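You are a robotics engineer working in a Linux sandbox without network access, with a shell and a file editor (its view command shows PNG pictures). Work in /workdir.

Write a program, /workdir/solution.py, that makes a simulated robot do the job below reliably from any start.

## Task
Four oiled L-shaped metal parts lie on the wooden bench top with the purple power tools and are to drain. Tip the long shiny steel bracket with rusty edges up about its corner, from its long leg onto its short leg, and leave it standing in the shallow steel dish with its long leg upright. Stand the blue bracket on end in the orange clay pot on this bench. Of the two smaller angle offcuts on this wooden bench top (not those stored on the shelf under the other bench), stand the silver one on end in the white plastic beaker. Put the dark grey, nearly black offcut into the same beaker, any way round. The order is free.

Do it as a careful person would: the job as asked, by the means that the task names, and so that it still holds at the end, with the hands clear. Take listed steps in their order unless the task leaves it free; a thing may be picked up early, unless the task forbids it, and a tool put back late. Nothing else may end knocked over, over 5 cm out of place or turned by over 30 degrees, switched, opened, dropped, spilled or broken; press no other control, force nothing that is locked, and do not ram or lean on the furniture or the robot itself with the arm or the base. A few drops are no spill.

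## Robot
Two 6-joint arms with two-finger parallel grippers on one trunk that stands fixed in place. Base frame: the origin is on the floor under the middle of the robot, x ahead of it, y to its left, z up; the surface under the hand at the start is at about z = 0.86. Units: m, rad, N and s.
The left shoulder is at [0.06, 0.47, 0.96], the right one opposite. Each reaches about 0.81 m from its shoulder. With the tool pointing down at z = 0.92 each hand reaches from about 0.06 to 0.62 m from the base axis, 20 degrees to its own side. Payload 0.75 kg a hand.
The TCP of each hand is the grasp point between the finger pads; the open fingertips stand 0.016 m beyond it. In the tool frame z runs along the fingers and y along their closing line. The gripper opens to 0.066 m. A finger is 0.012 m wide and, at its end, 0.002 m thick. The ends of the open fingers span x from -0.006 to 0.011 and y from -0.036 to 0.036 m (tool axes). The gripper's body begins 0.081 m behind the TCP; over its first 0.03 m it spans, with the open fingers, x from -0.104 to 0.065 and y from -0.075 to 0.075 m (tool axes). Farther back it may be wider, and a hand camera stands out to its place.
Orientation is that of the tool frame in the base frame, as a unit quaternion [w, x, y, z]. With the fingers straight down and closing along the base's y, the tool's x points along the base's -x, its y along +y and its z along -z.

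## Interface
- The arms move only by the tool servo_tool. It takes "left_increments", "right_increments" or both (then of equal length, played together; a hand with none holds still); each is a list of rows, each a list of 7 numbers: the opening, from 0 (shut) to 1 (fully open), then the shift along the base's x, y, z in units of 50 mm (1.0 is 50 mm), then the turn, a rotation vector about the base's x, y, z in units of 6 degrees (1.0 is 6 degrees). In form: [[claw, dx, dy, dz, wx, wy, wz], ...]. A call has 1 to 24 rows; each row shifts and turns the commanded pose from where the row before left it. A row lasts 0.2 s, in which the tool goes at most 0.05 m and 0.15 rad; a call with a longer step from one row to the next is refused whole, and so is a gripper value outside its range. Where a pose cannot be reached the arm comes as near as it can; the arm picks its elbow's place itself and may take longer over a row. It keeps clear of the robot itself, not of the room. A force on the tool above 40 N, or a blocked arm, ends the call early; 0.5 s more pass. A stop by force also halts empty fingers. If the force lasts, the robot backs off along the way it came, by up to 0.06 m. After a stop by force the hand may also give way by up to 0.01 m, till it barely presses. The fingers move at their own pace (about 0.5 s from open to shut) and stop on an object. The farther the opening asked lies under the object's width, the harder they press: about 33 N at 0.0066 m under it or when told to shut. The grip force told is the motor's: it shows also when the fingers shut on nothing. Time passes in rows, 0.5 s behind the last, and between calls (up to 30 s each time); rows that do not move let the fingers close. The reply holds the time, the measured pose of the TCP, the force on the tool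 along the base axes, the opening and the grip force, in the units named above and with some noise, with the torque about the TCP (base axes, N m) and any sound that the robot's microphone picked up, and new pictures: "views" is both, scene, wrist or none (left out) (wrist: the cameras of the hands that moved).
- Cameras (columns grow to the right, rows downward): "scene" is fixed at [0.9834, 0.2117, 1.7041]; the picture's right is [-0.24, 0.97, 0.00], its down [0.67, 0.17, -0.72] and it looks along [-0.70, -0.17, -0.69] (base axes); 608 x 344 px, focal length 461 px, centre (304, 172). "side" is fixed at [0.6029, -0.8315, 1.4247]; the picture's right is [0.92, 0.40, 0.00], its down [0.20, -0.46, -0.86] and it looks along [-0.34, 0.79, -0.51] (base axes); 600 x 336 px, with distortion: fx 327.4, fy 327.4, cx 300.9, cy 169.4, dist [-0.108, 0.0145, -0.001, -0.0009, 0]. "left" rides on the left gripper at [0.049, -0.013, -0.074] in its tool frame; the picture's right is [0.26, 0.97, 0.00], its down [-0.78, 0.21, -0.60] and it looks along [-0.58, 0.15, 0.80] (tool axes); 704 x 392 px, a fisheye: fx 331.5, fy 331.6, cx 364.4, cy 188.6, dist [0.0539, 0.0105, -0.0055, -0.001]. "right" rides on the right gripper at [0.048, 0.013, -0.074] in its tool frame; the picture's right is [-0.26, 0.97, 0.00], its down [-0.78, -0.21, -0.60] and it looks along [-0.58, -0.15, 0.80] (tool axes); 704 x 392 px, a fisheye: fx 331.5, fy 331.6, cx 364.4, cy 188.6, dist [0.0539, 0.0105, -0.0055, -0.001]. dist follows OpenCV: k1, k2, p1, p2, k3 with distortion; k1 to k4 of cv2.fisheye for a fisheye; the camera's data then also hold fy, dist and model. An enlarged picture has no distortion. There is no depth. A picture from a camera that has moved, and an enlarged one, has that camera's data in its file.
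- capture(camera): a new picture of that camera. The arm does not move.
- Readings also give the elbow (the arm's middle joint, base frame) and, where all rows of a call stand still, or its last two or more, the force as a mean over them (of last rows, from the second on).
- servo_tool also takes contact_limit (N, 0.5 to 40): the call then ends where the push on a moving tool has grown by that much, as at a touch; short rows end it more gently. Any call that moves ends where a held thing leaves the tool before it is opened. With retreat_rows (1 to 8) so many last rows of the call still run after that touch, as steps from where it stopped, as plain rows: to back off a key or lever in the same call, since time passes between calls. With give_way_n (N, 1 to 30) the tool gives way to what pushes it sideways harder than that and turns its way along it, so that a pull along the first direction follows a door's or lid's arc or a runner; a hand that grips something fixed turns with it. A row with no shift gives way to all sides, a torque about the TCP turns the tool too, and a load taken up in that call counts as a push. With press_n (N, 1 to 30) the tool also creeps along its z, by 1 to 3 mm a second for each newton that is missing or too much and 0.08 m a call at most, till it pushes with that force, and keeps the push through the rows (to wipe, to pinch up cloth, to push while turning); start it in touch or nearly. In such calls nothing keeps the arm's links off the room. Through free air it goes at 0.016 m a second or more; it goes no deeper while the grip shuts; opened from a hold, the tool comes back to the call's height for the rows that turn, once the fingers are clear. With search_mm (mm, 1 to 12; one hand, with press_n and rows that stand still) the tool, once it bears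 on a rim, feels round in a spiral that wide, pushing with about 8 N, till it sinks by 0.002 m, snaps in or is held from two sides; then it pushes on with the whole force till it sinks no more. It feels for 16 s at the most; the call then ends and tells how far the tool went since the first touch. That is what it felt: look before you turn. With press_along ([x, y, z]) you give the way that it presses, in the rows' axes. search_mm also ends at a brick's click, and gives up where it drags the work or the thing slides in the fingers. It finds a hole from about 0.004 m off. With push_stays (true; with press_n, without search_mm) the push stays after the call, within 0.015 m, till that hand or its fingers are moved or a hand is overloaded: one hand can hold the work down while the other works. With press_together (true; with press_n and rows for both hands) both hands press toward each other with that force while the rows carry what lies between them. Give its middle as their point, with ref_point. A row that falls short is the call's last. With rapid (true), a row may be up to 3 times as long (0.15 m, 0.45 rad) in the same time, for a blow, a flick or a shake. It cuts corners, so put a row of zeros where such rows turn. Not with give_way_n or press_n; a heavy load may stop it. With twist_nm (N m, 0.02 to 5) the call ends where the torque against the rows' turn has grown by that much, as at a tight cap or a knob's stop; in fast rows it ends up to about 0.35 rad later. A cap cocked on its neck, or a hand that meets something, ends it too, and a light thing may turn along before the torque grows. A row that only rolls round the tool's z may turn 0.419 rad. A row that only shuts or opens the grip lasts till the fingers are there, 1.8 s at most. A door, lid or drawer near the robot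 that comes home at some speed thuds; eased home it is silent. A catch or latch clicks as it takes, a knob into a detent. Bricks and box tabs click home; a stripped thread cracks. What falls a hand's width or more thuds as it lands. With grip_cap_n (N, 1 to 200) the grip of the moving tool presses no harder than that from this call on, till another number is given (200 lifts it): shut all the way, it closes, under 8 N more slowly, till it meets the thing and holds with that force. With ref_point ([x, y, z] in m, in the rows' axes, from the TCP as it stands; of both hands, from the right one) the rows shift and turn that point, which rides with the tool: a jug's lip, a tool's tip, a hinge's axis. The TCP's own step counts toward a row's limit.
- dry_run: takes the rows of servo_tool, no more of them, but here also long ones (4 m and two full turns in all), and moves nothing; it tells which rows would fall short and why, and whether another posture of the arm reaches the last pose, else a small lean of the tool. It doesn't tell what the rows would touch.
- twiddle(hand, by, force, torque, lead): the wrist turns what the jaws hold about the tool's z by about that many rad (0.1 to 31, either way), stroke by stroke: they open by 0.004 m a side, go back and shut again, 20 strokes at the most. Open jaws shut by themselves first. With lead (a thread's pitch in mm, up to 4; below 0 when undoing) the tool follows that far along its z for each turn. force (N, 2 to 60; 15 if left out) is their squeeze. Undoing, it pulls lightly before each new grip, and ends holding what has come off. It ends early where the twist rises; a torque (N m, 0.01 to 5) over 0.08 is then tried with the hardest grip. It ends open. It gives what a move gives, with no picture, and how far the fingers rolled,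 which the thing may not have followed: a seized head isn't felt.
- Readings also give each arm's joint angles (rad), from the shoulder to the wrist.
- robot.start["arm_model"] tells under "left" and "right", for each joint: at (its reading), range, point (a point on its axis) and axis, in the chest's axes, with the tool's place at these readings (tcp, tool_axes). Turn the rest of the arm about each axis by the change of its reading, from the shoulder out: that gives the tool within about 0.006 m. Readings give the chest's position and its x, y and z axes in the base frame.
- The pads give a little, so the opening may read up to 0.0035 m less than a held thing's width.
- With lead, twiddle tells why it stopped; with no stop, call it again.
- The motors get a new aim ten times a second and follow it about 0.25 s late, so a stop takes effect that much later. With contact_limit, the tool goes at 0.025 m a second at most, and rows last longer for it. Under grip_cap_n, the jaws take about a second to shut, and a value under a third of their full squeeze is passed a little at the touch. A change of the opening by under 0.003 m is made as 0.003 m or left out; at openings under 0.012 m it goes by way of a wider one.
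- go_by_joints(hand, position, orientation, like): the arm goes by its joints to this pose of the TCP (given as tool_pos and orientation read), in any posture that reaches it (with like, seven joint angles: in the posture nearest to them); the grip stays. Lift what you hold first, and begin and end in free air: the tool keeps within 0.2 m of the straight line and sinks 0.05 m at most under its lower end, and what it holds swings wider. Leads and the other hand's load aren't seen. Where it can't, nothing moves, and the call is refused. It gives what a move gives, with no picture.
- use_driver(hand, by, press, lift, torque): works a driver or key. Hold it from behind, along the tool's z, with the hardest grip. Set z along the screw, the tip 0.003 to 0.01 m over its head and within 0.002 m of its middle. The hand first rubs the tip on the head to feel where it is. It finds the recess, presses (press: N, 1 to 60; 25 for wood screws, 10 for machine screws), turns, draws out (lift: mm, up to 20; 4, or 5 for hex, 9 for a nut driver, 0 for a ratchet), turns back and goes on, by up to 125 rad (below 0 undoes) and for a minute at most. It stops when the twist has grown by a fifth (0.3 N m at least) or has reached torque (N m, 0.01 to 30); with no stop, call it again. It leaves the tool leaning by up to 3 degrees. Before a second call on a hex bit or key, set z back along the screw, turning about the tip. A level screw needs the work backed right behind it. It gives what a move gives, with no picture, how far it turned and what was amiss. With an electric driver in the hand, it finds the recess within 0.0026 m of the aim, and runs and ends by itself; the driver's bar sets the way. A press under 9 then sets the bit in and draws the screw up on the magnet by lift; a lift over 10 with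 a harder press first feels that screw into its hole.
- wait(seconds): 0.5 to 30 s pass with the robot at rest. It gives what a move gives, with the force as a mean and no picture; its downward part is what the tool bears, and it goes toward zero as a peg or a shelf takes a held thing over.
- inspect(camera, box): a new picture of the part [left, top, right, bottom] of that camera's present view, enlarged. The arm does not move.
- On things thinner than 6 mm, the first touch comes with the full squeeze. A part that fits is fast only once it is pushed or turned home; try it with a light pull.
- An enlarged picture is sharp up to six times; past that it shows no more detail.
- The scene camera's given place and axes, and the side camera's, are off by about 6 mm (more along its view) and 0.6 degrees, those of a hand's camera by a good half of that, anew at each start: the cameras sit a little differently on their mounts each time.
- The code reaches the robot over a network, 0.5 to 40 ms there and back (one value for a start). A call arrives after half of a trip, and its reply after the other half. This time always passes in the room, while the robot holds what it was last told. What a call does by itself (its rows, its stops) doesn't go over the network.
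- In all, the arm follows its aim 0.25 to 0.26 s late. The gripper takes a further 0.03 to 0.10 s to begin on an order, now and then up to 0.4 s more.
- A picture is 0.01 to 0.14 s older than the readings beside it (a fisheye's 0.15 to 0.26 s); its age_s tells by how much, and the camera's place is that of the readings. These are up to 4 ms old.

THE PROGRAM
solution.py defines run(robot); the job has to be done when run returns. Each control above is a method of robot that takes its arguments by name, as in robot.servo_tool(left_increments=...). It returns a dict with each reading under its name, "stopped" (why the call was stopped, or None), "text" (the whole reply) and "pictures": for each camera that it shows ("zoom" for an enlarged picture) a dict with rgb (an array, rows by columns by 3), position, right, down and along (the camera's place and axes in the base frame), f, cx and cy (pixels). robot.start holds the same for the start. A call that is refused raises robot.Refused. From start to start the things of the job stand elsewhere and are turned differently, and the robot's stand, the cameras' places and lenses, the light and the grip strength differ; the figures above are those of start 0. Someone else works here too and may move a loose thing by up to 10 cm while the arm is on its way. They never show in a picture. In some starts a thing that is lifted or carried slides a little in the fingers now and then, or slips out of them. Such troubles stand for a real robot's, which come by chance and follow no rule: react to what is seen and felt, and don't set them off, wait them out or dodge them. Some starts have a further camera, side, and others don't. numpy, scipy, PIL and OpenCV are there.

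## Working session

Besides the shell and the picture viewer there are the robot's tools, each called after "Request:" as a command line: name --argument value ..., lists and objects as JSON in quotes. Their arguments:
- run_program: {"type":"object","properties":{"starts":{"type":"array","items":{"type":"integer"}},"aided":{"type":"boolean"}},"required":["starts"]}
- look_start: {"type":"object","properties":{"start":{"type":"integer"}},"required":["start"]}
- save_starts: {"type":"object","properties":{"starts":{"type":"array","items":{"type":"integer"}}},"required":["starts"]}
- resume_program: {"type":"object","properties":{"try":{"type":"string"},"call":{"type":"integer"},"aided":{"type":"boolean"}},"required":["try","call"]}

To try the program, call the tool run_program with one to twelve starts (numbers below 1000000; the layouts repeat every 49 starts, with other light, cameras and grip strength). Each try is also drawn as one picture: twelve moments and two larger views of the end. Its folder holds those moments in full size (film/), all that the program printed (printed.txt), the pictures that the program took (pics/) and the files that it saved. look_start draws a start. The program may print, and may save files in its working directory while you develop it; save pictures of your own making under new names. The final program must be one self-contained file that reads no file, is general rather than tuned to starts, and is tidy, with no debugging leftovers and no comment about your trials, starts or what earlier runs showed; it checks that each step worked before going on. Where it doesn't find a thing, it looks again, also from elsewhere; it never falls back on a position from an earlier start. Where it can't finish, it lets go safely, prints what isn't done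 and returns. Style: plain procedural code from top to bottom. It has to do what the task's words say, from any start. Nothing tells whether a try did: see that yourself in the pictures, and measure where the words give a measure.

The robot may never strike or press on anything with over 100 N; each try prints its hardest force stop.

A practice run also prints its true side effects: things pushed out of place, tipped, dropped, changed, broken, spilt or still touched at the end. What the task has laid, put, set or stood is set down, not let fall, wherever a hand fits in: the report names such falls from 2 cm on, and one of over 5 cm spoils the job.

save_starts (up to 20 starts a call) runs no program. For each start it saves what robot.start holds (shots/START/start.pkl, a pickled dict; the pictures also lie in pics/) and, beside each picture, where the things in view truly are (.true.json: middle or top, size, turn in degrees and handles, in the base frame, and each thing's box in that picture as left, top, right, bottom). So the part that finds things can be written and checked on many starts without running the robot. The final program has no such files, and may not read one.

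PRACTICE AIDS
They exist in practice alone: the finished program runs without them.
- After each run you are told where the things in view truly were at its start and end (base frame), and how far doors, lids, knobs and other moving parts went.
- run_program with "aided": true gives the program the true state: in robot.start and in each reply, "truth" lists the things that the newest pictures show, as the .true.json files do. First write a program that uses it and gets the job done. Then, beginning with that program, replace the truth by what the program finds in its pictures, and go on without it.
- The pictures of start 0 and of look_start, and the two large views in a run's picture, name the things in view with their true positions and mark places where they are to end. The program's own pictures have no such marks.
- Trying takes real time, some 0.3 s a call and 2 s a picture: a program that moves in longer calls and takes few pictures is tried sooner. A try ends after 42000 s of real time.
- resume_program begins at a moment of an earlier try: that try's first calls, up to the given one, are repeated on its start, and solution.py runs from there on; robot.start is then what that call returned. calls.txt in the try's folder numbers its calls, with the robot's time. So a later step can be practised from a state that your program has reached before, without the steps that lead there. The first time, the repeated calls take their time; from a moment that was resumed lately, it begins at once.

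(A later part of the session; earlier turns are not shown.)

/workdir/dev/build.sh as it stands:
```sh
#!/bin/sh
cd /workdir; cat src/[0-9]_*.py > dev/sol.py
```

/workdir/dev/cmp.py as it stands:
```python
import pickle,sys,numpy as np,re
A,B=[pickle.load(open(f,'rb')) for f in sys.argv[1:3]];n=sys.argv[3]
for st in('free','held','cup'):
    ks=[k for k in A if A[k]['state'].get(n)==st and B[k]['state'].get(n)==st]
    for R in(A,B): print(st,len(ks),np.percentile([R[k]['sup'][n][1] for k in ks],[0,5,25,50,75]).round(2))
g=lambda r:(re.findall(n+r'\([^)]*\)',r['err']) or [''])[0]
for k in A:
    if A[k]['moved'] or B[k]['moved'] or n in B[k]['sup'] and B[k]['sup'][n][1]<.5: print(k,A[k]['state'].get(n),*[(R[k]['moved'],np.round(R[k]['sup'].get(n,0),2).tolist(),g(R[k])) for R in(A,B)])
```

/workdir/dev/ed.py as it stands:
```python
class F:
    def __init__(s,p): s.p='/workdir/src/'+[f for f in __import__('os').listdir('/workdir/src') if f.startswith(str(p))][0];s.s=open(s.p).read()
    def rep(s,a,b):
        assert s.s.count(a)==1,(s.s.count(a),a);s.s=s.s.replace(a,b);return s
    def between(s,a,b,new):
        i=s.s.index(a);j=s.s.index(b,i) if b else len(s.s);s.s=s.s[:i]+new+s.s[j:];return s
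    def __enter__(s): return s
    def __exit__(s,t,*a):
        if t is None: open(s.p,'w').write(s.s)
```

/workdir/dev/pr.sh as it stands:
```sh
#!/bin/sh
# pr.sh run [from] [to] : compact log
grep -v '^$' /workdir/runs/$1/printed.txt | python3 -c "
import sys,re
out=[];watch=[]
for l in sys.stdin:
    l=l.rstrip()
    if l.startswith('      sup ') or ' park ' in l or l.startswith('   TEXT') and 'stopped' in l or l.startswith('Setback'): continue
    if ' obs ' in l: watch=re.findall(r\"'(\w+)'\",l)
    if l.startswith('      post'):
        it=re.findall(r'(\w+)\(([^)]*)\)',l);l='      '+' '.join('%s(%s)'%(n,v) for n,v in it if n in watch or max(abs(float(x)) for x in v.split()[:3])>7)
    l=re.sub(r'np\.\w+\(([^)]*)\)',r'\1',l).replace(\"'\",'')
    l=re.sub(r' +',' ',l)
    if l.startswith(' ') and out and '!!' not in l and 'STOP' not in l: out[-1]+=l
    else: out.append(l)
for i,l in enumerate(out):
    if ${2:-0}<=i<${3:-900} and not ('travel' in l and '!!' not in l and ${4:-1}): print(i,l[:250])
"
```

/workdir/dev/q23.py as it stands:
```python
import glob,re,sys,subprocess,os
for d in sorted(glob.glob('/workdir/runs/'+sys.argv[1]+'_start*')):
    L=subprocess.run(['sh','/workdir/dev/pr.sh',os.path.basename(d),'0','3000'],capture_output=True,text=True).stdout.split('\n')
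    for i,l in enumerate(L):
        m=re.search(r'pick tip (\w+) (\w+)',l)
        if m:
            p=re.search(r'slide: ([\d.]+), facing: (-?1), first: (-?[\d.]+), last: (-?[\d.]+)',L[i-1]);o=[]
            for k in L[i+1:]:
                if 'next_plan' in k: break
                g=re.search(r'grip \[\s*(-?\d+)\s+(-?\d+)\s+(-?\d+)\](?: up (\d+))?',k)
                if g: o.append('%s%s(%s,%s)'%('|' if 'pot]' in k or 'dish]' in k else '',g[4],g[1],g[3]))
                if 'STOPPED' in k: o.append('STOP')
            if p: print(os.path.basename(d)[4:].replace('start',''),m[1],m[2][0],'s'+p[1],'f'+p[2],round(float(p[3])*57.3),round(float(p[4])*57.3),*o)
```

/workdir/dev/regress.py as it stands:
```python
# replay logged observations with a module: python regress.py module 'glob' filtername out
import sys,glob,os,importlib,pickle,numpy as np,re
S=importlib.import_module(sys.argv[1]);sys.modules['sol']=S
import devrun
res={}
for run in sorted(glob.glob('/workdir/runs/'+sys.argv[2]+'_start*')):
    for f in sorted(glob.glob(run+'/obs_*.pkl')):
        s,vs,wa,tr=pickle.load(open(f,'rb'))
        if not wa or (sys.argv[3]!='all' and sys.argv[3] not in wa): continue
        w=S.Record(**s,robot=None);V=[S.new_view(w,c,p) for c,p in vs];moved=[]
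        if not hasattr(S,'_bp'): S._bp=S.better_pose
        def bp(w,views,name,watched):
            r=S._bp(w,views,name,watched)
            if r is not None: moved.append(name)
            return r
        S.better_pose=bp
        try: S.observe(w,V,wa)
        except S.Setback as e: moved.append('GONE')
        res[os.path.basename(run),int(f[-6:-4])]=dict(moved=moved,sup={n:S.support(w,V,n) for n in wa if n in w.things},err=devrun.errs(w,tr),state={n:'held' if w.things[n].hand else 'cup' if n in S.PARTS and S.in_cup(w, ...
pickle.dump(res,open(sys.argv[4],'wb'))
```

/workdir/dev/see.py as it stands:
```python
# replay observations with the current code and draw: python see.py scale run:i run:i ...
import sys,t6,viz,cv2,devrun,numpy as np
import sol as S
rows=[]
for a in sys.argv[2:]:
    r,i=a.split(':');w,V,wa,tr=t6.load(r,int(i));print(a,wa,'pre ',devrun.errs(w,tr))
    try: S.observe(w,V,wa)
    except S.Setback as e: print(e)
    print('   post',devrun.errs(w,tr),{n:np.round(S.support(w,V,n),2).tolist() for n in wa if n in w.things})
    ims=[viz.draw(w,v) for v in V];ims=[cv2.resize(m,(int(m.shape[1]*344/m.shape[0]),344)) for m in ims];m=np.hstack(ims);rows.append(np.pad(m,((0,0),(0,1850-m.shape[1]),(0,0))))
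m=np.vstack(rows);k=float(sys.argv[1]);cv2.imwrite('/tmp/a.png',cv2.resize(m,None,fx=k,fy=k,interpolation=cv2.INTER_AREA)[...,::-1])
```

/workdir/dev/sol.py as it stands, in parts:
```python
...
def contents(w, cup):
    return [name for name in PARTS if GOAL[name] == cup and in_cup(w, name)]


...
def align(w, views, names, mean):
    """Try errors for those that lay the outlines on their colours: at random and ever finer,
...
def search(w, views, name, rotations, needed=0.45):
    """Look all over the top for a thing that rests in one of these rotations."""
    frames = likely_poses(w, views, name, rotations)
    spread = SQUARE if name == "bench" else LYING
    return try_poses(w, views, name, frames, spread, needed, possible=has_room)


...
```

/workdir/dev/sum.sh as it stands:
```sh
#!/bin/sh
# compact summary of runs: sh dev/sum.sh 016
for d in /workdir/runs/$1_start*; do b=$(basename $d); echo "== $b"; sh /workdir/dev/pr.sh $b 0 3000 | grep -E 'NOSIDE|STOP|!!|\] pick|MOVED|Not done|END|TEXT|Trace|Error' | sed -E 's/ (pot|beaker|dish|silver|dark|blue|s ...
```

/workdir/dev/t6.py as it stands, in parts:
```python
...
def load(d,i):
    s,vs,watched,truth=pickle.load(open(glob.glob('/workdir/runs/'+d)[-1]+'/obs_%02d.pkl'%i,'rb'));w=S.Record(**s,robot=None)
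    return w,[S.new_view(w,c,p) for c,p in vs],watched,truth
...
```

View /tmp/a.png

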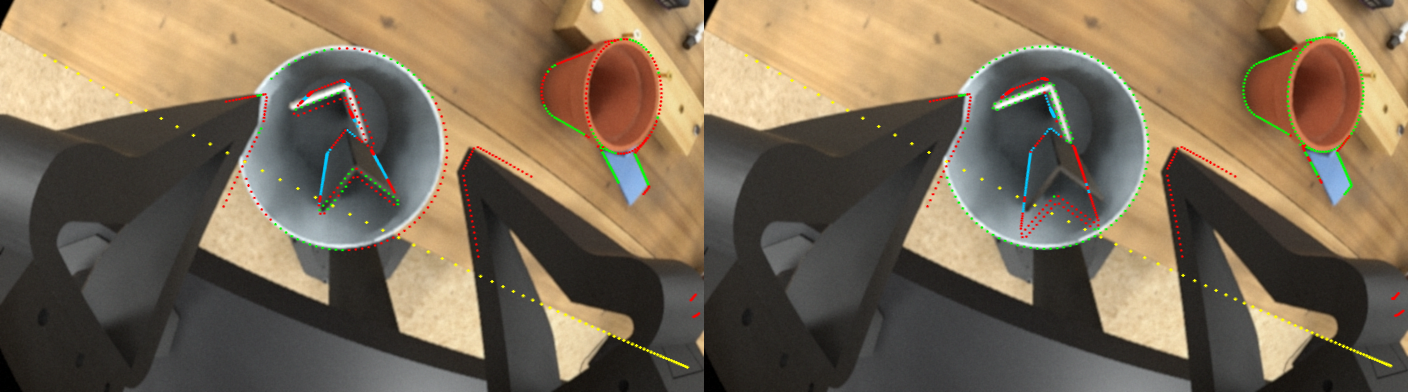

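```bash
cd /workdir/dev; export OMP_NUM_THREADS=1 OPENBLAS_NUM_THREADS=1; cp sol.py sol_old.py; python - <<'E'
from ed import F
with F(3) as f:
    f.rep('''    """Fit the named things and the cameras to new pictures, and keep the result."""
    mean = w.x.copy()
    align(w, views, names, mean)
''','''    """Fit the named things and the cameras to new pictures, and keep the result. The offcuts
    have the colours of the beaker's inside, so there they are fitted by their edges alone."""
    mean = w.x.copy()
    align(w, views, [name for name in names if name not in contents(w, "beaker")], mean)
''')
with F(4) as f:
    f.rep('((0.024, 0.0), (0.016, 0.3))','((0.024, 0.0), (0.016, 0.8))')
E
cd ..; sh dev/build.sh; cd dev; python regress.py sol_old '01[356]' beaker /tmp/r_old.pkl & python regress.py sol '01[356]' beaker /tmp/r_new.pkl; wait; cat > cmp2.py <<'E'
import pickle,sys,numpy as np,re
A,B=[pickle.load(open(f,'rb')) for f in sys.argv[1:3]]
def e(r,n):
    m=re.search(n+r'\((\S+) (\S+) (\S+) t(\d+)/(\d+)',r['err']);b=re.search(r'beaker\((\S+) (\S+) (\S+)\)',r['err'])
    if not m or not b: return np.nan
    d=np.array(m.groups()[:3],float)-np.array(b.groups(),float);return np.linalg.norm(d[:2])+1.4*abs(int(m[4])-int(m[5]))
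for n in('silver','dark'):
    ks=[k for k in A if A[k]['state'].get(n)=='cup']
    for R in(A,B): print(n,len(ks),'sup',np.percentile([R[k]['sup'][n][1] for k in ks],[0,5,25,50,75]).round(2),'top err',np.nanpercentile([e(R[k],n) for k in ks],[25,50,75,90,95,100]).round(1),'moved',sum(n in R[k]['moved'] for k in ks))
    print([(k[0][4:],k[1],round(e(B[k],n)),round(B[k]['sup'][n][1],2)) for k in ks if e(B[k],n)>7])
E
python cmp2.py /tmp/r_old.pkl /tmp/r_new.pkl | sed 's/np.float64//g'
```

```text
silver 41 sup [0.59 0.62 0.79 0.87 0.91] top err [ 1.   1.   2.4  6.4  8.4 16.6] moved 1
silver 41 sup [0.59 0.62 0.79 0.87 0.9 ] top err [ 1.   1.   2.4  5.   8.4 14.5] moved 0
[('start50', 34, 8, (0.81)), ('start110', 51, 13, (0.63)), ('start110', 54, 14, (0.59))]
dark 41 sup [0.19 0.47 0.64 0.68 0.75] top err [ 1.   1.4  2.4  3.6  5.  14.3] moved 2
dark 41 sup [0.47 0.58 0.64 0.68 0.75] top err [1.  1.  2.2 3.4 3.4 4.8] moved 2
[]
```

```bash
cd /workdir; pkill -f 'while true' ; pgrep -af 'free -m'
```

```text
(no output)
```

Request:
run_program --starts '[111,112,113,114,115,116,118,119,120,121,122,124]' --aided true

```text
start 111: the program ran to its end; ended at 1037 s after 658 calls; force stops 0; side effects: none; picture: runs/017_start111/film.png
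truly, at the start (base frame, m): gate bracket middle [0.262, -0.23, 0.885], turned -121.0 degrees; steel parts dish middle [0.362, -0.506, 0.876], turned -56.0 degrees; powder coated bracket middle [0.424, 0.011, 0.882], turned -92.0 degrees; clay pot middle [0.435, 0.13, 0.906], turned -90.0 degrees; angle offcut middle [0.272, -0.003, 0.875], turned 85.0 degrees; plastic beaker middle [0.25, 0.212, 0.93], turned -16.0 degrees; angle offcut middle [0.335, -0.05, 0.875], turned -90.0 degrees; driver drill chuck middle [0.515, -0.185, 1.036], turned to 0.0 degrees (shut 0.0, open 360.0); sponge middle [0.515, 0.38, 0.878]; spare trimmer guard middle [0.507, 0.57, 0.873], turned -90.0 degrees; middle batten screw middle [0.515, -0.03, 0.904], slid to 0.0 (shut 0.0, open 0.02); right batten screw middle [0.515, -0.1, 0.884], slid to 0.02 (shut 0.0, open 0.02); driver drill trigger middle [0.61, -0.22, 0.994], slid to -0.0 (shut 0.0, open 0.007); driver drill middle [0.612, -0.221, 0.987], turned -20.0 degrees; left batten screw middle [0.515, 0.04, 0.904], slid to 0.0 (shut 0.0, open 0.02); heat gun trigger middle [0.55, -0.39, 0.992], slid to -0.0 (shut 0.0, open 0.007)
truly, at the end (base frame, m): gate bracket middle [0.358, -0.509, 0.944], turned -178.0 degrees; steel parts dish middle [0.362, -0.506, 0.876], turned -56.0 degrees; powder coated bracket middle [0.436, 0.129, 0.941], turned 111.0 degrees; clay pot middle [0.435, 0.13, 0.906], turned -90.0 degrees; angle offcut middle [0.239, 0.224, 0.944], turned -11.0 degrees; plastic beaker middle [0.25, 0.212, 0.93], turned -16.0 degrees; angle offcut middle [0.27, 0.206, 0.944], turned 169.0 degrees; heat gun trigger middle [0.55, -0.39, 0.992], slid to -0.0 (shut 0.0, open 0.007); heat gun middle [0.555, -0.391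, 0.99], turned -10.0 degrees; spare trimmer guard middle [0.507, 0.57, 0.873], turned -90.0 degrees; glue gun switch middle [0.62, -0.752, 1.077], turned to -25.0 degrees (shut -25.0, open 25.0); glue gun trigger middle [0.58, -0.75, 0.992], slid to -0.0 (shut 0.0, open 0.007); sponge middle [0.515, 0.38, 0.878]; spliced cable piece middle [0.55, -0.58, 0.864], turned -87.0 degrees; pack H release button middle [0.532, -0.387, 0.881], slid to -0.0 (shut 0.0, open 0.003); glue gun middle [0.61, -0.747, 0.987], turned 5.0 degrees
truly, parts that move: driver drill chuck turns from 0 (shut) to 360 (open) degrees: 0 at the start, 0 to 0 on the way, 0 at the end; middle batten screw slides from 0 (shut) to 20 (open) mm: 0 at the start, 0 to 0 on the way, 0 at the end; right batten screw slides from 0 (shut) to 20 (open) mm: 20 at the start, 20 to 20 on the way, 20 at the end; driver drill trigger slides from 0 (shut) to 7 (open) mm: -0 at the start, -0 to -0 on the way, -0 at the end; left batten screw slides from 0 (shut) to 20 (open) mm: 0 at the start, 0 to 0 on the way, 0 at the end; heat gun trigger slides from 0 (shut) to 7 (open) mm: -0 at the start, -0 to -0 on the way, -0 at the end; bits drawer slides from 0 (shut) to 350 (open) mm: 0 at the start, 0 to 0 on the way, 0 at the end; pack G release button slides from 0 (shut) to 3 (open) mm: -0 at the start, -0 to -0 on the way, -0 at the end

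start 112: the program ran to its end; ended at 569 s after 443 calls; force stops 0; side effects: none; picture: runs/017_start112/film.png
truly, at the start (base frame, m): gate bracket middle [0.438, -0.19, 0.885], turned -165.0 degrees; steel parts dish middle [0.528, -0.356, 0.876], turned 162.0 degrees; powder coated bracket middle [0.51, 0.04, 0.882], turned 109.0 degrees; clay pot middle [0.535, 0.18, 0.906], turned -90.0 degrees; angle offcut middle [0.346, -0.006, 0.875], turned -121.0 degrees; plastic beaker middle [0.407, 0.286, 0.93], turned -180.0 degrees; angle offcut middle [0.435, 0.0, 0.875], turned -90.0 degrees; heat gun trigger middle [0.65, -0.34, 0.992], slid to -0.0 (shut 0.0, open 0.007); heat gun middle [0.655, -0.341, 0.99], turned -10.0 degrees
truly, at the end (base frame, m): gate bracket middle [0.528, -0.358, 0.944], turned 70.0 degrees; steel parts dish middle [0.528, -0.356, 0.876], turned 162.0 degrees; powder coated bracket middle [0.536, 0.18, 0.94], turned -174.0 degrees; clay pot middle [0.535, 0.18, 0.906], turned -91.0 degrees; angle offcut middle [0.429, 0.281, 0.944], turned -110.0 degrees; plastic beaker middle [0.407, 0.287, 0.93], turned 180.0 degrees; angle offcut middle [0.385, 0.282, 0.944], turned 70.0 degrees
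truly, parts that move: heat gun trigger slides from 0 (shut) to 7 (open) mm: -0 at the start, -0 to -0 on the way, -0 at the end; driver drill chuck turns from 0 (shut) to 360 (open) degrees: 0 at the start, 0 to 0 on the way, 0 at the end; middle batten screw slides from 0 (shut) to 20 (open) mm: 0 at the start, 0 to 0 on the way, 0 at the end; pack H release button slides from 0 (shut) to 3 (open) mm: -0 at the start, -0 to -0 on the way, -0 at the end; bits drawer slides from 0 (shut) to 350 (open) mm: 0 at the start, 0 to 0 on the way, 0 at the end; pack G release button slides from 0 (shut) to 3 (open) mm: -0 at the start, -0 to -0 on the way, -0 at the end; left batten screw slides from 0 (shut) to 20 (open) mm: 0 at the start, 0 to 0 on the way, 0 at the end; right batten screw slides from 0 (shut) to 20 (open) mm: 20 at the start, 20 to 20 on the way, 20 at the end

start 113: the program ran to its end; ended at 351 s after 298 calls; force stops 0; side effects: none; picture: runs/017_start113/film.png
truly, at the start (base frame, m): gate bracket middle [0.444, -0.127, 0.885], turned -59.0 degrees; steel parts dish middle [0.498, -0.325, 0.876], turned 136.0 degrees; powder coated bracket middle [0.551, 0.1, 0.882], turned -106.0 degrees; clay pot middle [0.59, 0.403, 0.906], turned 174.0 degrees; angle offcut middle [0.42, 0.112, 0.875], turned -74.0 degrees; plastic beaker middle [0.44, 0.418, 0.93], turned -74.0 degrees; angle offcut middle [0.485, 0.1, 0.875], turned -90.0 degrees
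truly, at the end (base frame, m): gate bracket middle [0.5, -0.327, 0.944], turned -90.0 degrees; steel parts dish middle [0.498, -0.325, 0.876], turned 136.0 degrees; powder coated bracket middle [0.59, 0.405, 0.941], turned -112.0 degrees; clay pot middle [0.589, 0.403, 0.906], turned 174.0 degrees; angle offcut middle [0.456, 0.433, 0.944], turned 40.0 degrees; plastic beaker middle [0.441, 0.418, 0.93], turned -74.0 degrees; angle offcut middle [0.44, 0.395, 0.944], turned 40.0 degrees
truly, parts that move: driver drill chuck turns from 0 (shut) to 360 (open) degrees: 0 at the start, 0 to 0 on the way, 0 at the end; heat gun trigger slides from 0 (shut) to 7 (open) mm: -0 at the start, -0 to -0 on the way, -0 at the end; pack H release button slides from 0 (shut) to 3 (open) mm: -0 at the start, -0 to -0 on the way, -0 at the end; driver drill trigger slides from 0 (shut) to 7 (open) mm: -0 at the start, -0 to -0 on the way, -0 at the end; bits drawer slides from 0 (shut) to 350 (open) mm: 0 at the start, 0 to 0 on the way, 0 at the end; right batten screw slides from 0 (shut) to 20 (open) mm: 20 at the start, 20 to 20 on the way, 20 at the end; left batten screw slides from 0 (shut) to 20 (open) mm: 0 at the start, 0 to 0 on the way, 0 at the end; middle batten screw slides from 0 (shut) to 20 (open) mm: 0 at the start, 0 to 0 on the way, 0 at the end

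start 114: the program ran to its end; ended at 490 s after 430 calls; force stops 0; side effects: none; picture: runs/017_start114/film.png
truly, at the start (base frame, m): gate bracket middle [0.447, -0.077, 0.885], turned -155.0 degrees; steel parts dish middle [0.52, -0.398, 0.876], turned 85.0 degrees; powder coated bracket middle [0.554, 0.134, 0.882], turned -85.0 degrees; clay pot middle [0.588, 0.346, 0.906], turned -57.0 degrees; angle offcut middle [0.412, 0.068, 0.875], turned -86.0 degrees; plastic beaker middle [0.421, 0.291, 0.93], turned 35.0 degrees; angle offcut middle [0.485, 0.1, 0.875], turned -90.0 degrees
truly, at the end (base frame, m): gate bracket middle [0.52, -0.399, 0.944], turned 161.0 degrees; steel parts dish middle [0.52, -0.398, 0.876], turned 85.0 degrees; powder coated bracket middle [0.583, 0.351, 0.929], turned -40.0 degrees; clay pot middle [0.589, 0.345, 0.906], turned -57.0 degrees; angle offcut middle [0.438, 0.301, 0.944], turned 138.0 degrees; plastic beaker middle [0.421, 0.291, 0.93], turned 35.0 degrees; angle offcut middle [0.437, 0.277, 0.944], turned -42.0 degrees
truly, parts that move: driver drill chuck turns from 0 (shut) to 360 (open) degrees: 0 at the start, 0 to 0 on the way, 0 at the end; heat gun trigger slides from 0 (shut) to 7 (open) mm: -0 at the start, -0 to -0 on the way, -0 at the end; pack H release button slides from 0 (shut) to 3 (open) mm: -0 at the start, -0 to -0 on the way, -0 at the end; driver drill trigger slides from 0 (shut) to 7 (open) mm: -0 at the start, -0 to -0 on the way, -0 at the end; bits drawer slides from 0 (shut) to 350 (open) mm: 0 at the start, 0 to 0 on the way, 0 at the end; right batten screw slides from 0 (shut) to 20 (open) mm: 20 at the start, 20 to 20 on the way, 20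 at the end; driver drill direction slider slides from 0 (shut) to 6 (open) mm: 0 at the start, 0 to 0 on the way, 0 at the end; left batten screw slides from 0 (shut) to 20 (open) mm: 0 at the start, 0 to 0 on the way, 0 at the end

start 115: the program ran to its end; ended at 438 s after 356 calls; force stops 0; side effects: none; picture: runs/017_start115/film.png
truly, at the start (base frame, m): gate bracket middle [0.378, -0.216, 0.885], turned 137.0 degrees; steel parts dish middle [0.389, -0.427, 0.876], turned -50.0 degrees; powder coated bracket middle [0.487, 0.027, 0.882], turned -73.0 degrees; clay pot middle [0.488, 0.216, 0.906], turned 2.0 degrees; angle offcut middle [0.284, -0.043, 0.875], turned 92.0 degrees; plastic beaker middle [0.295, 0.229, 0.93], turned -2.0 degrees; angle offcut middle [0.403, 0.028, 0.875], turned 102.0 degrees; driver drill chuck middle [0.565, -0.135, 1.036], turned to 0.0 degrees (shut 0.0, open 360.0); sponge middle [0.565, 0.43, 0.878]; spare trimmer guard middle [0.557, 0.62, 0.873], turned -90.0 degrees; right batten screw middle [0.565, -0.05, 0.884], slid to 0.02 (shut 0.0, open 0.02); heat gun trigger middle [0.6, -0.34, 0.992], slid to -0.0 (shut 0.0, open 0.007); middle batten screw middle [0.565, 0.02, 0.904], slid to 0.0 (shut 0.0, open 0.02); driver drill trigger middle [0.66, -0.17, 0.994], slid to -0.0 (shut 0.0, open 0.007)
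truly, at the end (base frame, m): gate bracket middle [0.39, -0.427, 0.944], turned 79.0 degrees; steel parts dish middle [0.389, -0.427, 0.876], turned -50.0 degrees; powder coated bracket middle [0.488, 0.216, 0.938], turned -80.0 degrees; clay pot middle [0.488, 0.216, 0.906], turned 2.0 degrees; angle offcut middle [0.317, 0.23, 0.944], turned -108.0 degrees; plastic beaker middle [0.295, 0.229, 0.93], turned -1.0 degrees; angle offcut middle [0.283, 0.213, 0.944], turned -108.0 degrees; heat gun trigger middle [0.6, -0.34, 0.992], slid to -0.0 (shut 0.0, open 0.007); spare trimmer guard middle [0.557, 0.62, 0.873], turned -90.0 degrees; glue gun trigger middle [0.63, -0.7, 0.992], slid to -0.0 (shut 0.0, open 0.007); heat gun middle [0.605, -0.341, 0.99], turned -10.0 degrees; glue gun switch middle [0.67, -0.702, 1.077], turned to -25.0 degrees (shut -25.0, open 25.0); sponge middle [0.565, 0.43, 0.878]; glue gun middle [0.66, -0.697, 0.987], turned 5.0 degrees; spliced cable piece middle [0.6, -0.53, 0.864], turned -87.0 degrees
truly, parts that move: driver drill chuck turns from 0 (shut) to 360 (open) degrees: 0 at the start, 0 to 0 on the way, 0 at the end; right batten screw slides from 0 (shut) to 20 (open) mm: 20 at the start, 20 to 20 on the way, 20 at the end; heat gun trigger slides from 0 (shut) to 7 (open) mm: -0 at the start, -0 to -0 on the way, -0 at the end; middle batten screw slides from 0 (shut) to 20 (open) mm: 0 at the start, 0 to 0 on the way, 0 at the end; driver drill trigger slides from 0 (shut) to 7 (open) mm: -0 at the start, -0 to -0 on the way, -0 at the end; left batten screw slides from 0 (shut) to 20 (open) mm: 0 at the start, 0 to 0 on the way, 0 at the end; bits drawer slides from 0 (shut) to 350 (open) mm: 0 at the start, 0 to 0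 on the way, 0 at the end; pack H release button slides from 0 (shut) to 3 (open) mm: -0 at the start, -0 to -0 on the way, -0 at the end

start 116: the program ran to its end; ended at 429 s after 361 calls; force stops 0; side effects: none; picture: runs/017_start116/film.png
truly, at the start (base frame, m): gate bracket middle [0.409, -0.158, 0.885], turned 165.0 degrees; steel parts dish middle [0.523, -0.326, 0.876], turned 51.0 degrees; powder coated bracket middle [0.565, 0.086, 0.882], turned -129.0 degrees; clay pot middle [0.589, 0.35, 0.906], turned 164.0 degrees; angle offcut middle [0.408, 0.046, 0.875], turned -102.0 degrees; plastic beaker middle [0.429, 0.302, 0.93], turned -123.0 degrees; angle offcut middle [0.482, 0.02, 0.875], turned 92.0 degrees
truly, at the end (base frame, m): gate bracket middle [0.524, -0.325, 0.944], turned 122.0 degrees; steel parts dish middle [0.523, -0.326, 0.876], turned 51.0 degrees; powder coated bracket middle [0.589, 0.349, 0.941], turned 86.0 degrees; clay pot middle [0.588, 0.35, 0.906], turned 164.0 degrees; angle offcut middle [0.414, 0.286, 0.944], turned -148.0 degrees; plastic beaker middle [0.429, 0.302, 0.93], turned -123.0 degrees; angle offcut middle [0.443, 0.316, 0.944], turned 32.0 degrees
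truly, parts that move: driver drill chuck turns from 0 (shut) to 360 (open) degrees: 0 at the start, 0 to 0 on the way, 0 at the end; left batten screw slides from 0 (shut) to 20 (open) mm: 0 at the start, 0 to 0 on the way, 0 at the end; middle batten screw slides from 0 (shut) to 20 (open) mm: 0 at the start, 0 to 0 on the way, 0 at the end; heat gun trigger slides from 0 (shut) to 7 (open) mm: -0 at the start, -0 to -0 on the way, -0 at the end; driver drill trigger slides from 0 (shut) to 7 (open) mm: -0 at the start, -0 to -0 on the way, -0 at the end; bits drawer slides from 0 (shut) to 350 (open) mm: 0 at the start, 0 to 0 on the way, 0 at the end; right batten screw slides from 0 (shut) to 20 (open) mm: 20 at the start, 20 to 20 on the way, 20 at the end; pack H release button slides from 0 (shut) to 3 (open) mm: -0 at the start, -0 to -0 on the way, -0 at the end

start 118: the program ran to its end; ended at 756 s after 598 calls; force stops 0; side effects: none; picture: runs/017_start118/film.png
truly, at the start (base frame, m): gate bracket middle [0.261, -0.169, 0.885], turned 33.0 degrees; steel parts dish middle [0.341, -0.362, 0.876], turned 100.0 degrees; powder coated bracket middle [0.425, 0.027, 0.882], turned 63.0 degrees; clay pot middle [0.435, 0.293, 0.906], turned -44.0 degrees; angle offcut middle [0.258, 0.021, 0.875], turned 85.0 degrees; plastic beaker middle [0.268, 0.233, 0.93], turned -36.0 degrees; angle offcut middle [0.349, 0.035, 0.875], turned -94.0 degrees; heat gun trigger middle [0.55, -0.29, 0.992], slid to -0.0 (shut 0.0, open 0.007); driver drill chuck middle [0.515, -0.085, 1.036], turned to 0.0 degrees (shut 0.0, open 360.0); heat gun middle [0.555, -0.291, 0.99], turned -10.0 degrees; glue gun trigger middle [0.58,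 -0.65, 0.992], slid to -0.0 (shut 0.0, open 0.007); glue gun switch middle [0.62, -0.652, 1.077], turned to -25.0 degrees (shut -25.0, open 25.0); left batten screw middle [0.515, 0.14, 0.904], slid to 0.0 (shut 0.0, open 0.02); middle batten screw middle [0.515, 0.07, 0.904], slid to 0.0 (shut 0.0, open 0.02); spliced cable piece middle [0.55, -0.48, 0.864], turned -87.0 degrees; glue gun middle [0.61, -0.647, 0.987], turned 5.0 degrees
truly, at the end (base frame, m): gate bracket middle [0.342, -0.362, 0.944], turned 7.0 degrees; steel parts dish middle [0.341, -0.362, 0.876], turned 100.0 degrees; powder coated bracket middle [0.435, 0.293, 0.941], turned -30.0 degrees; clay pot middle [0.435, 0.293, 0.906], turned -44.0 degrees; angle offcut middle [0.27, 0.209, 0.944], turned -173.0 degrees; plastic beaker middle [0.269, 0.233, 0.93], turned -36.0 degrees; angle offcut middle [0.288, 0.233, 0.944], turned -173.0 degrees; glue gun switch middle [0.62, -0.652, 1.077], turned to -25.0 degrees (shut -25.0, open 25.0); glue gun trigger middle [0.58, -0.65, 0.992], slid to -0.0 (shut 0.0, open 0.007); glue gun middle [0.61, -0.647, 0.987], turned 5.0 degrees; sponge middle [0.515, 0.48, 0.878]; spare trimmer guard middle [0.507, 0.67, 0.873], turned -90.0 degrees; heat gun trigger middle [0.55, -0.29, 0.992], slid to -0.0 (shut 0.0, open 0.007); heat gun middle [0.555, -0.291, 0.99], turned -10.0 degrees; spliced cable piece middle [0.55, -0.48, 0.864], turned -87.0 degrees; pack J release button middle [0.562, -0.652, 0.881], slid to -0.0 (shut 0.0, open 0.003)
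truly, parts that move: heat gun trigger slides from 0 (shut) to 7 (open) mm: -0 at the start, -0 to -0 on the way, -0 at the end; driver drill chuck turns from 0 (shut) to 360 (open) degrees: 0 at the start, 0 to 0 on the way, 0 at the end; glue gun trigger slides from 0 (shut) to 7 (open) mm: -0 at the start, -0 to -0 on the way, -0 at the end; glue gun switch turns from -25 (shut) to 25 (open) degrees: -25 at the start, -25 to -25 on the way, -25 at the end; left batten screw slides from 0 (shut) to 20 (open) mm: 0 at the start, 0 to 0 on the way, 0 at the end; middle batten screw slides from 0 (shut) to 20 (open) mm: 0 at the start, 0 to 0 on the way, 0 at the end; driver drill trigger slides from 0 (shut) to 7 (open) mm: -0 at the start, -0 to -0 on the way, -0 at the end; driver drill direction slider slides from 0 (shut) to 6 (open) mm: 0 at the start, 0 to 0 on the way, 0 at the end

start 119: the program ran to its end; ended at 341 s after 296 calls; force stops 0; side effects: none; picture: runs/017_start119/film.png
truly, at the start (base frame, m): gate bracket middle [0.424, -0.14, 0.885], turned -99.0 degrees; steel parts dish middle [0.573, -0.34, 0.876], turned -172.0 degrees; powder coated bracket middle [0.563, 0.143, 0.882], turned -110.0 degrees; clay pot middle [0.591, 0.376, 0.906], turned 92.0 degrees; angle offcut middle [0.395, 0.102, 0.875], turned -87.0 degrees; plastic beaker middle [0.444, 0.36, 0.93], turned 85.0 degrees; angle offcut middle [0.485, 0.1, 0.875], turned -90.0 degrees; driver drill chuck middle [0.665, -0.035, 1.036], turned to 0.0 degrees (shut 0.0, open 360.0)
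truly, at the end (base frame, m): gate bracket middle [0.575, -0.342, 0.944], turned -116.0 degrees; steel parts dish middle [0.573, -0.34, 0.876], turned -172.0 degrees; powder coated bracket middle [0.592, 0.373, 0.937], turned 105.0 degrees; clay pot middle [0.591, 0.376, 0.906], turned 92.0 degrees; angle offcut middle [0.463, 0.366, 0.944], turned 168.0 degrees; plastic beaker middle [0.444, 0.36, 0.93], turned 86.0 degrees; angle offcut middle [0.463, 0.34, 0.944], turned 168.0 degrees
truly, parts that move: driver drill chuck turns from 0 (shut) to 360 (open) degrees: 0 at the start, 0 to 0 on the way, 0 at the end; heat gun trigger slides from 0 (shut) to 7 (open) mm: -0 at the start, -0 to -0 on the way, -0 at the end; driver drill trigger slides from 0 (shut) to 7 (open) mm: -0 at the start, -0 to -0 on the way, -0 at the end; bits drawer slides from 0 (shut) to 350 (open) mm: 0 at the start, 0 to 0 on the way, 0 at the end; middle batten screw slides from 0 (shut) to 20 (open) mm: 0 at the start, 0 to 0 on the way, 0 at the end; pack H release button slides from 0 (shut) to 3 (open) mm: -0 at the start, -0 to -0 on the way, -0 at the end; driver drill direction slider slides from 0 (shut) to 6 (open) mm: 0 at the start, 0 to 0 on the way, 0 at the end; left batten screw slides from 0 (shut) to 20 (open) mm: 0 at the start, 0 to 0 on the way, 0 at the end

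start 120: the program ran to its end; ended at 372 s after 328 calls; force stops 0; side effects: none; picture: runs/017_start120/film.png
truly, at the start (base frame, m): gate bracket middle [0.4, -0.123, 0.885], turned -115.0 degrees; steel parts dish middle [0.471, -0.356, 0.876], turned 56.0 degrees; powder coated bracket middle [0.571, 0.095, 0.882], turned 85.0 degrees; clay pot middle [0.585, 0.28, 0.906], turned -90.0 degrees; angle offcut middle [0.42, 0.1, 0.875], turned -90.0 degrees; plastic beaker middle [0.422, 0.388, 0.93], turned -87.0 degrees; angle offcut middle [0.478, 0.136, 0.875], turned -82.0 degrees
truly, at the end (base frame, m): gate bracket middle [0.471, -0.354, 0.944], turned -139.0 degrees; steel parts dish middle [0.471, -0.356, 0.876], turned 56.0 degrees; powder coated bracket middle [0.586, 0.279, 0.941], turned 141.0 degrees; clay pot middle [0.585, 0.28, 0.906], turned -90.0 degrees; angle offcut middle [0.443, 0.402, 0.944], turned -171.0 degrees; plastic beaker middle [0.422, 0.388, 0.93], turned -87.0 degrees; angle offcut middle [0.439, 0.369, 0.944], turned -171.0 degrees
truly, parts that move: driver drill chuck turns from 0 (shut) to 360 (open) degrees: 0 at the start, 0 to 0 on the way, 0 at the end; heat gun trigger slides from 0 (shut) to 7 (open) mm: -0 at the start, -0 to -0 on the way, -0 at the end; pack H release button slides from 0 (shut) to 3 (open) mm: -0 at the start, -0 to -0 on the way, -0 at the end; driver drill trigger slides from 0 (shut) to 7 (open) mm: -0 at the start, -0 to -0 on the way, -0 at the end; right batten screw slides from 0 (shut) to 20 (open) mm: 20 at the start, 20 to 20 on the way, 20 at the end; driver drill direction slider slides from 0 (shut) to 6 (open) mm: 0 at the start, 0 to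 0 on the way, 0 at the end; left batten screw slides from 0 (shut) to 20 (open) mm: 0 at the start, 0 to 0 on the way, 0 at the end; middle batten screw slides from 0 (shut) to 20 (open) mm: 0 at the start, 0 to 0 on the way, 0 at the end

start 121: the program ran to its end; ended at 370 s after 287 calls; force stops 0; side effects: none; picture: runs/017_start121/film.png
truly, at the start (base frame, m): gate bracket middle [0.466, -0.191, 0.885], turned -73.0 degrees; steel parts dish middle [0.475, -0.361, 0.876], turned -103.0 degrees; powder coated bracket middle [0.58, 0.139, 0.882], turned 107.0 degrees; clay pot middle [0.589, 0.326, 0.906], turned -180.0 degrees; angle offcut middle [0.386, 0.049, 0.875], turned -69.0 degrees; plastic beaker middle [0.432, 0.315, 0.93], turned 80.0 degrees; angle offcut middle [0.469, -0.013, 0.875], turned -87.0 degrees
truly, at the end (base frame, m): gate bracket middle [0.474, -0.39, 0.944], turned -72.0 degrees; steel parts dish middle [0.473, -0.389, 0.876], turned -107.0 degrees; powder coated bracket middle [0.59, 0.325, 0.941], turned 161.0 degrees; clay pot middle [0.589, 0.326, 0.906], turned -179.0 degrees; angle offcut middle [0.432, 0.29, 0.944], turned -164.0 degrees; plastic beaker middle [0.432, 0.315, 0.93], turned 80.0 degrees; angle offcut middle [0.45, 0.328, 0.944], turned -164.0 degrees
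truly, parts that move: driver drill chuck turns from 0 (shut) to 360 (open) degrees: 0 at the start, 0 to 0 on the way, 0 at the end; heat gun trigger slides from 0 (shut) to 7 (open) mm: -0 at the start, -0 to -0 on the way, -0 at the end; driver drill trigger slides from 0 (shut) to 7 (open) mm: -0 at the start, -0 to -0 on the way, -0 at the end; right batten screw slides from 0 (shut) to 20 (open) mm: 20 at the start, 20 to 20 on the way, 20 at the end; pack H release button slides from 0 (shut) to 3 (open) mm: -0 at the start, -0 to -0 on the way, -0 at the end; driver drill direction slider slides from 0 (shut) to 6 (open) mm: 0 at the start, 0 to 0 on the way, 0 at the end; left batten screw slides from 0 (shut) to 20 (open) mm: 0 at the start, 0 to 0 on the way, 0 at the end; middle batten screw slides from 0 (shut) to 20 (open) mm: 0 at the start, 0 to 0 on the way, 0 at the end

start 122: the program ran to its end; ended at 383 s after 298 calls; force stops 0; side effects: none; picture: runs/017_start122/film.png
truly, at the start (base frame, m): gate bracket middle [0.471, -0.241, 0.885], turned 70.0 degrees; steel parts dish middle [0.463, -0.431, 0.876], turned 31.0 degrees; powder coated bracket middle [0.494, 0.001, 0.882], turned 98.0 degrees; clay pot middle [0.544, 0.252, 0.906], turned 76.0 degrees; angle offcut middle [0.344, -0.018, 0.875], turned -105.0 degrees; plastic beaker middle [0.384, 0.233, 0.93], turned 77.0 degrees; angle offcut middle [0.429, 0.115, 0.875], turned -175.0 degrees; heat gun trigger middle [0.65, -0.29, 0.992], slid to -0.0 (shut 0.0, open 0.007); driver drill chuck middle [0.615, -0.085, 1.036], turned to 0.0 degrees (shut 0.0, open 360.0); heat gun middle [0.655, -0.291, 0.99], turned -10.0 degrees
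truly, at the end (base frame, m): gate bracket middle [0.463, -0.431, 0.944], turned 46.0 degrees; steel parts dish middle [0.463, -0.431, 0.876], turned 31.0 degrees; powder coated bracket middle [0.546, 0.251, 0.937], turned 136.0 degrees; clay pot middle [0.544, 0.252, 0.906], turned 77.0 degrees; angle offcut middle [0.419, 0.307, 0.944], turned 88.0 degrees; plastic beaker middle [0.434, 0.294, 0.93], turned 76.0 degrees; angle offcut middle [0.435, 0.271, 0.944], turned -92.0 degrees; glue gun trigger middle [0.68, -0.65, 0.992], slid to -0.0 (shut 0.0, open 0.007)
truly, parts that move: heat gun trigger slides from 0 (shut) to 7 (open) mm: -0 at the start, -0 to -0 on the way, -0 at the end; driver drill chuck turns from 0 (shut) to 360 (open) degrees: 0 at the start, 0 to 0 on the way, 0 at the end; driver drill trigger slides from 0 (shut) to 7 (open) mm: -0 at the start, -0 to -0 on the way, -0 at the end; pack H release button slides from 0 (shut) to 3 (open) mm: -0 at the start, -0 to -0 on the way, -0 at the end; bits drawer slides from 0 (shut) to 350 (open) mm: 0 at the start, 0 to 0 on the way, 0 at the end; middle batten screw slides from 0 (shut) to 20 (open) mm: 0 at the start, 0 to 0 on the way, 0 at the end; left batten screw slides from 0 (shut) to 20 (open) mm: 0 at the start, 0 to 0 on the way, 0 at the end; right batten screw slides from 0 (shut) to 20 (open) mm: 20 at the start, 20 to 20 on the way, 20 at the end

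start 124: the program ran to its end; ended at 530 s after 369 calls; force stops 0; side effects: none; picture: runs/017_start124/film.png
truly, at the start (base frame, m): gate bracket middle [0.574, -0.116, 0.885], turned 167.0 degrees; steel parts dish middle [0.541, -0.325, 0.876], turned 66.0 degrees; powder coated bracket middle [0.557, 0.114, 0.882], turned -82.0 degrees; clay pot middle [0.586, 0.33, 0.906], turned 30.0 degrees; angle offcut middle [0.391, 0.089, 0.875], turned 90.0 degrees; plastic beaker middle [0.423, 0.317, 0.93], turned 16.0 degrees; angle offcut middle [0.457, 0.111, 0.875], turned -88.0 degrees
truly, at the end (base frame, m): gate bracket middle [0.542, -0.327, 0.944], turned 131.0 degrees; steel parts dish middle [0.541, -0.325, 0.876], turned 66.0 degrees; powder coated bracket middle [0.589, 0.329, 0.941], turned 150.0 degrees; clay pot middle [0.587, 0.33, 0.906], turned 30.0 degrees; angle offcut middle [0.436, 0.334, 0.944], turned -72.0 degrees; plastic beaker middle [0.423, 0.317, 0.93], turned 16.0 degrees; angle offcut middle [0.43, 0.295, 0.944], turned -72.0 degrees
truly, parts that move: driver drill chuck turns from 0 (shut) to 360 (open) degrees: 0 at the start, 0 to 0 on the way, 0 at the end; heat gun trigger slides from 0 (shut) to 7 (open) mm: -0 at the start, -0 to -0 on the way, -0 at the end; driver drill trigger slides from 0 (shut) to 7 (open) mm: -0 at the start, -0 to -0 on the way, -0 at the end; pack G release button slides from 0 (shut) to 3 (open) mm: -0 at the start, -0 to -0 on the way, -0 at the end; bits drawer slides from 0 (shut) to 350 (open) mm: 0 at the start, 0 to 0 on the way, 0 at the end; pack H release button slides from 0 (shut) to 3 (open) mm: -0 at the start, -0 to -0 on the way, -0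 at the end; drivers drawer slides from 0 (shut) to 350 (open) mm: 0 at the start, 0 to 0 on the way, 0 at the end; left batten screw slides from 0 (shut) to 20 (open) mm: 0 at the start, 0 to 0 on the way, 0 at the end
```

```bash
cd /workdir; sh dev/sum.sh 017 | sed 's/ the held thing left the tool;/ LEFT/; s/stopped in row/row/' | grep -v '!!.*LEFT'
```

```text
== 017_start111
0 NOSIDE
9 [11 t21] obs 2 [] MOVED [pot]
13:tip steel r c1.5; 38:stand dark l c2.8; 
45  STOPPED call 84 row 6 (left hand): LEFT 
52:stand dark l c4.3; 
62  STOPPED call 105 row 3 (left hand): LEFT 
71:shift dark r c3.6; 86:stand dark l c2.4; 106:shift silver r c4.0; 
113  STOPPED call 197 row 7 (right hand): LEFT 
119:tip silver l c2.6; 
122 [209 t342] obs 34 [silver] MOVED [silver] 0.87/0.89
123  !! pick: the silver offcut isnt where it was
126:shift silver l c4.1; 
132  STOPPED call 220 row 6 (left hand): LEFT 
139:tip silver l c2.6; 
142 [232 t406] obs 38 [silver] MOVED [silver] 0.94/0.85
143  !! pick: the silver offcut isnt where it was
146:shift blue r c4.1; 162:tip blue r c3.4; 
176  !! stand_in_cup: no way into the clay pot
179  !! stand_in_cup: no way into the clay pot
189:shift blue r c2.3; 204:tip blue l c1.7; 
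218  STOPPED call 385 row 4 (left hand): LEFT 
227:tip blue r c4.6; 
235  STOPPED call 414 row 7 (right hand): LEFT 
242:shift blue r c2.9; 257:tip blue l c2.3; 
266  STOPPED call 474 row 8 (left hand): LEFT 
274:shift blue l c3.7; 290:tip blue l c3.4; 314:shift silver l c3.8; 329:stand silver l c2.6; 
363 END calls 658 t 1037.0 real 1633
== 017_start112
12:stand silver l c2.3; 
18  STOPPED call 31 row 7 (left hand): LEFT 
25:stand dark l c2.8; 
28 [45 t83] obs 7 [dark] MOVED [dark] 1.04/0.88
29  !! pick: the dark offcut isnt where it was
32:stand silver l c2.7; 
38  STOPPED call 58 row 7 (left hand): LEFT 
45:tip steel r c3.8; 
53  STOPPED call 88 row 11 (right hand): LEFT 
60:tip steel r c4.2; 86:stand silver l c4.5; 106:shift blue l c2.4; 121:tip blue l c1.9; 
129  STOPPED call 271 row 7 (left hand): LEFT 
136:tip blue l c2.2; 160:shift dark l c4.1; 175:stand dark l c2.8; 
209 END calls 443 t 568.6 real 947
== 017_start113
12:tip steel r c1.7; 
15 [24 t44] obs 4 [steel] MOVED [steel] 1.42/0.82 corner [ 474 -139 0]
16  !! pick: the steel bracket isnt where it was
19:tip steel r c2.2; 43:stand silver l c2.2; 63:stand dark l c2.5; 82:shift blue l c1.9; 97:tip blue l c1.2; 
136 END calls 298 t 351.3 real 618
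== 017_start114
12:shift steel r c2.3; 29:tip steel r c0.8; 53:shift blue l c3.5; 69:tip blue l c1.9; 93:shift silver l c3.6; 108:stand silver l c2.5; 127:shift dark l c4.1; 142:stand dark l c2.8; 
176 END calls 430 t 489.6 real 832
== 017_start115
12:stand silver l c2.8; 31:tip steel r c0.7; 
34 [70 t94] obs 10 [steel] MOVED [steel] 1.72/0.83 corner [ 286 -219 0]
35  !! pick: the steel bracket isnt where it was
38:tip steel r c0.7; 62:shift blue r c3.8; 77:tip blue l c2.8; 102:shift dark l c4.0; 
111  STOPPED call 251 row 5 (left hand): LEFT 
119:shift dark l c4.0; 134:stand dark l c2.6; 
168 END calls 356 t 438.1 real 725
== 017_start116
12:stand dark l c2.4; 31:stand silver l c4.2; 
37 [78 t100] obs 12 [silver] MOVED [silver] 0.92/0.95
40  STOPPED call 79 row 1 (left hand): LEFT 
48:stand silver l c4.4; 67:shift blue l c2.1; 82:tip blue l c1.4; 108:shift steel r c2.1; 125:tip steel r c0.7; 
163 END calls 361 t 428.9 real 765
== 017_start118
12:tip steel r c0.7; 
22  STOPPED call 44 row 20 (right hand): LEFT 
29:tip steel r c1.0; 53:shift blue l c2.6; 69:tip blue l c1.2; 
76  !! pick: the fingers missed the blue bracket
79:tip blue l c1.3; 
86  !! pick: the fingers missed the blue bracket
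89:tip blue l c1.3; 
96  !! pick: the fingers missed the blue bracket
99:tip blue l c1.4; 
106  !! pick: the fingers missed the blue bracket
109:tip blue l c1.6; 
116  !! pick: the fingers missed the blue bracket
119:tip blue l c3.2; 
126  !! pick: the fingers missed the blue bracket
129:tip blue l c3.2; 
136  !! pick: the fingers missed the blue bracket
139:tip blue l c3.6; 
147  STOPPED call 305 row 8 (left hand): LEFT 
154:tip blue l c4.1; 
161  !! pick: the fingers missed the blue bracket
164:tip blue l c4.3; 
171  !! pick: the fingers missed the blue bracket
174:tip blue l c4.3; 
181  !! pick: the fingers missed the blue bracket
184:tip blue l c4.4; 209:shift dark l c3.5; 224:stand dark l c2.4; 243:shift silver l c4.0; 258:stand silver l c2.7; 
292 END calls 598 t 755.8 real 1182
== 017_start119
12:tip steel r c0.9; 37:stand silver l c2.6; 57:stand dark l c4.1; 76:shift blue l c2.1; 91:tip blue l c1.3; 
130 END calls 296 t 341.0 real 597
== 017_start120
12:stand silver l c2.3; 31:stand dark l c3.9; 50:shift steel r c2.0; 67:tip steel r c0.7; 91:shift blue l c2.4; 107:tip blue l c1.4; 
146 END calls 328 t 372.1 real 646
== 017_start121
12:stand dark l c2.3; 31:stand silver l c2.5; 50:tip steel r c4.7; 
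60 [134 t181] obs 19 [steel] MOVED [dish] 1.56/0.79 corner [ 490 -278 0] grip [135 -1 6] up 24
62 [143 t188] obs 21 [steel] MOVED [dish] 1.57/0.84 corner [ 486 -282 17] grip [135 0 6] up 2
75:shift blue l c2.3; 91:tip blue l c1.5; 
130 END calls 287 t 369.5 real 656
== 017_start122
12:tip steel r c2.0; 37:stand dark l c2.5; 
40 [92 t143] obs 13 [dark] MOVED [beaker] 0.96/0.86
57:stand silver l c2.6; 76:shift blue l c3.6; 91:tip blue l c3.6; 
131 END calls 298 t 382.8 real 645
== 017_start124
0 NOSIDE
13:shift steel r c3.4; 30:tip steel r c0.8; 54:shift silver l c3.8; 70:stand silver l c2.5; 89:shift dark l c3.9; 104:stand dark l c2.8; 123:shift blue l c3.0; 138:tip blue l c1.5; 
152 [335 t470] obs 51 [blue, pot] MOVED [blue] 0.64/0.86 0.72/0.89 corner [612 253 144] grip [89 -1 5] up 38
179 END calls 369 t 529.8 real 860
```

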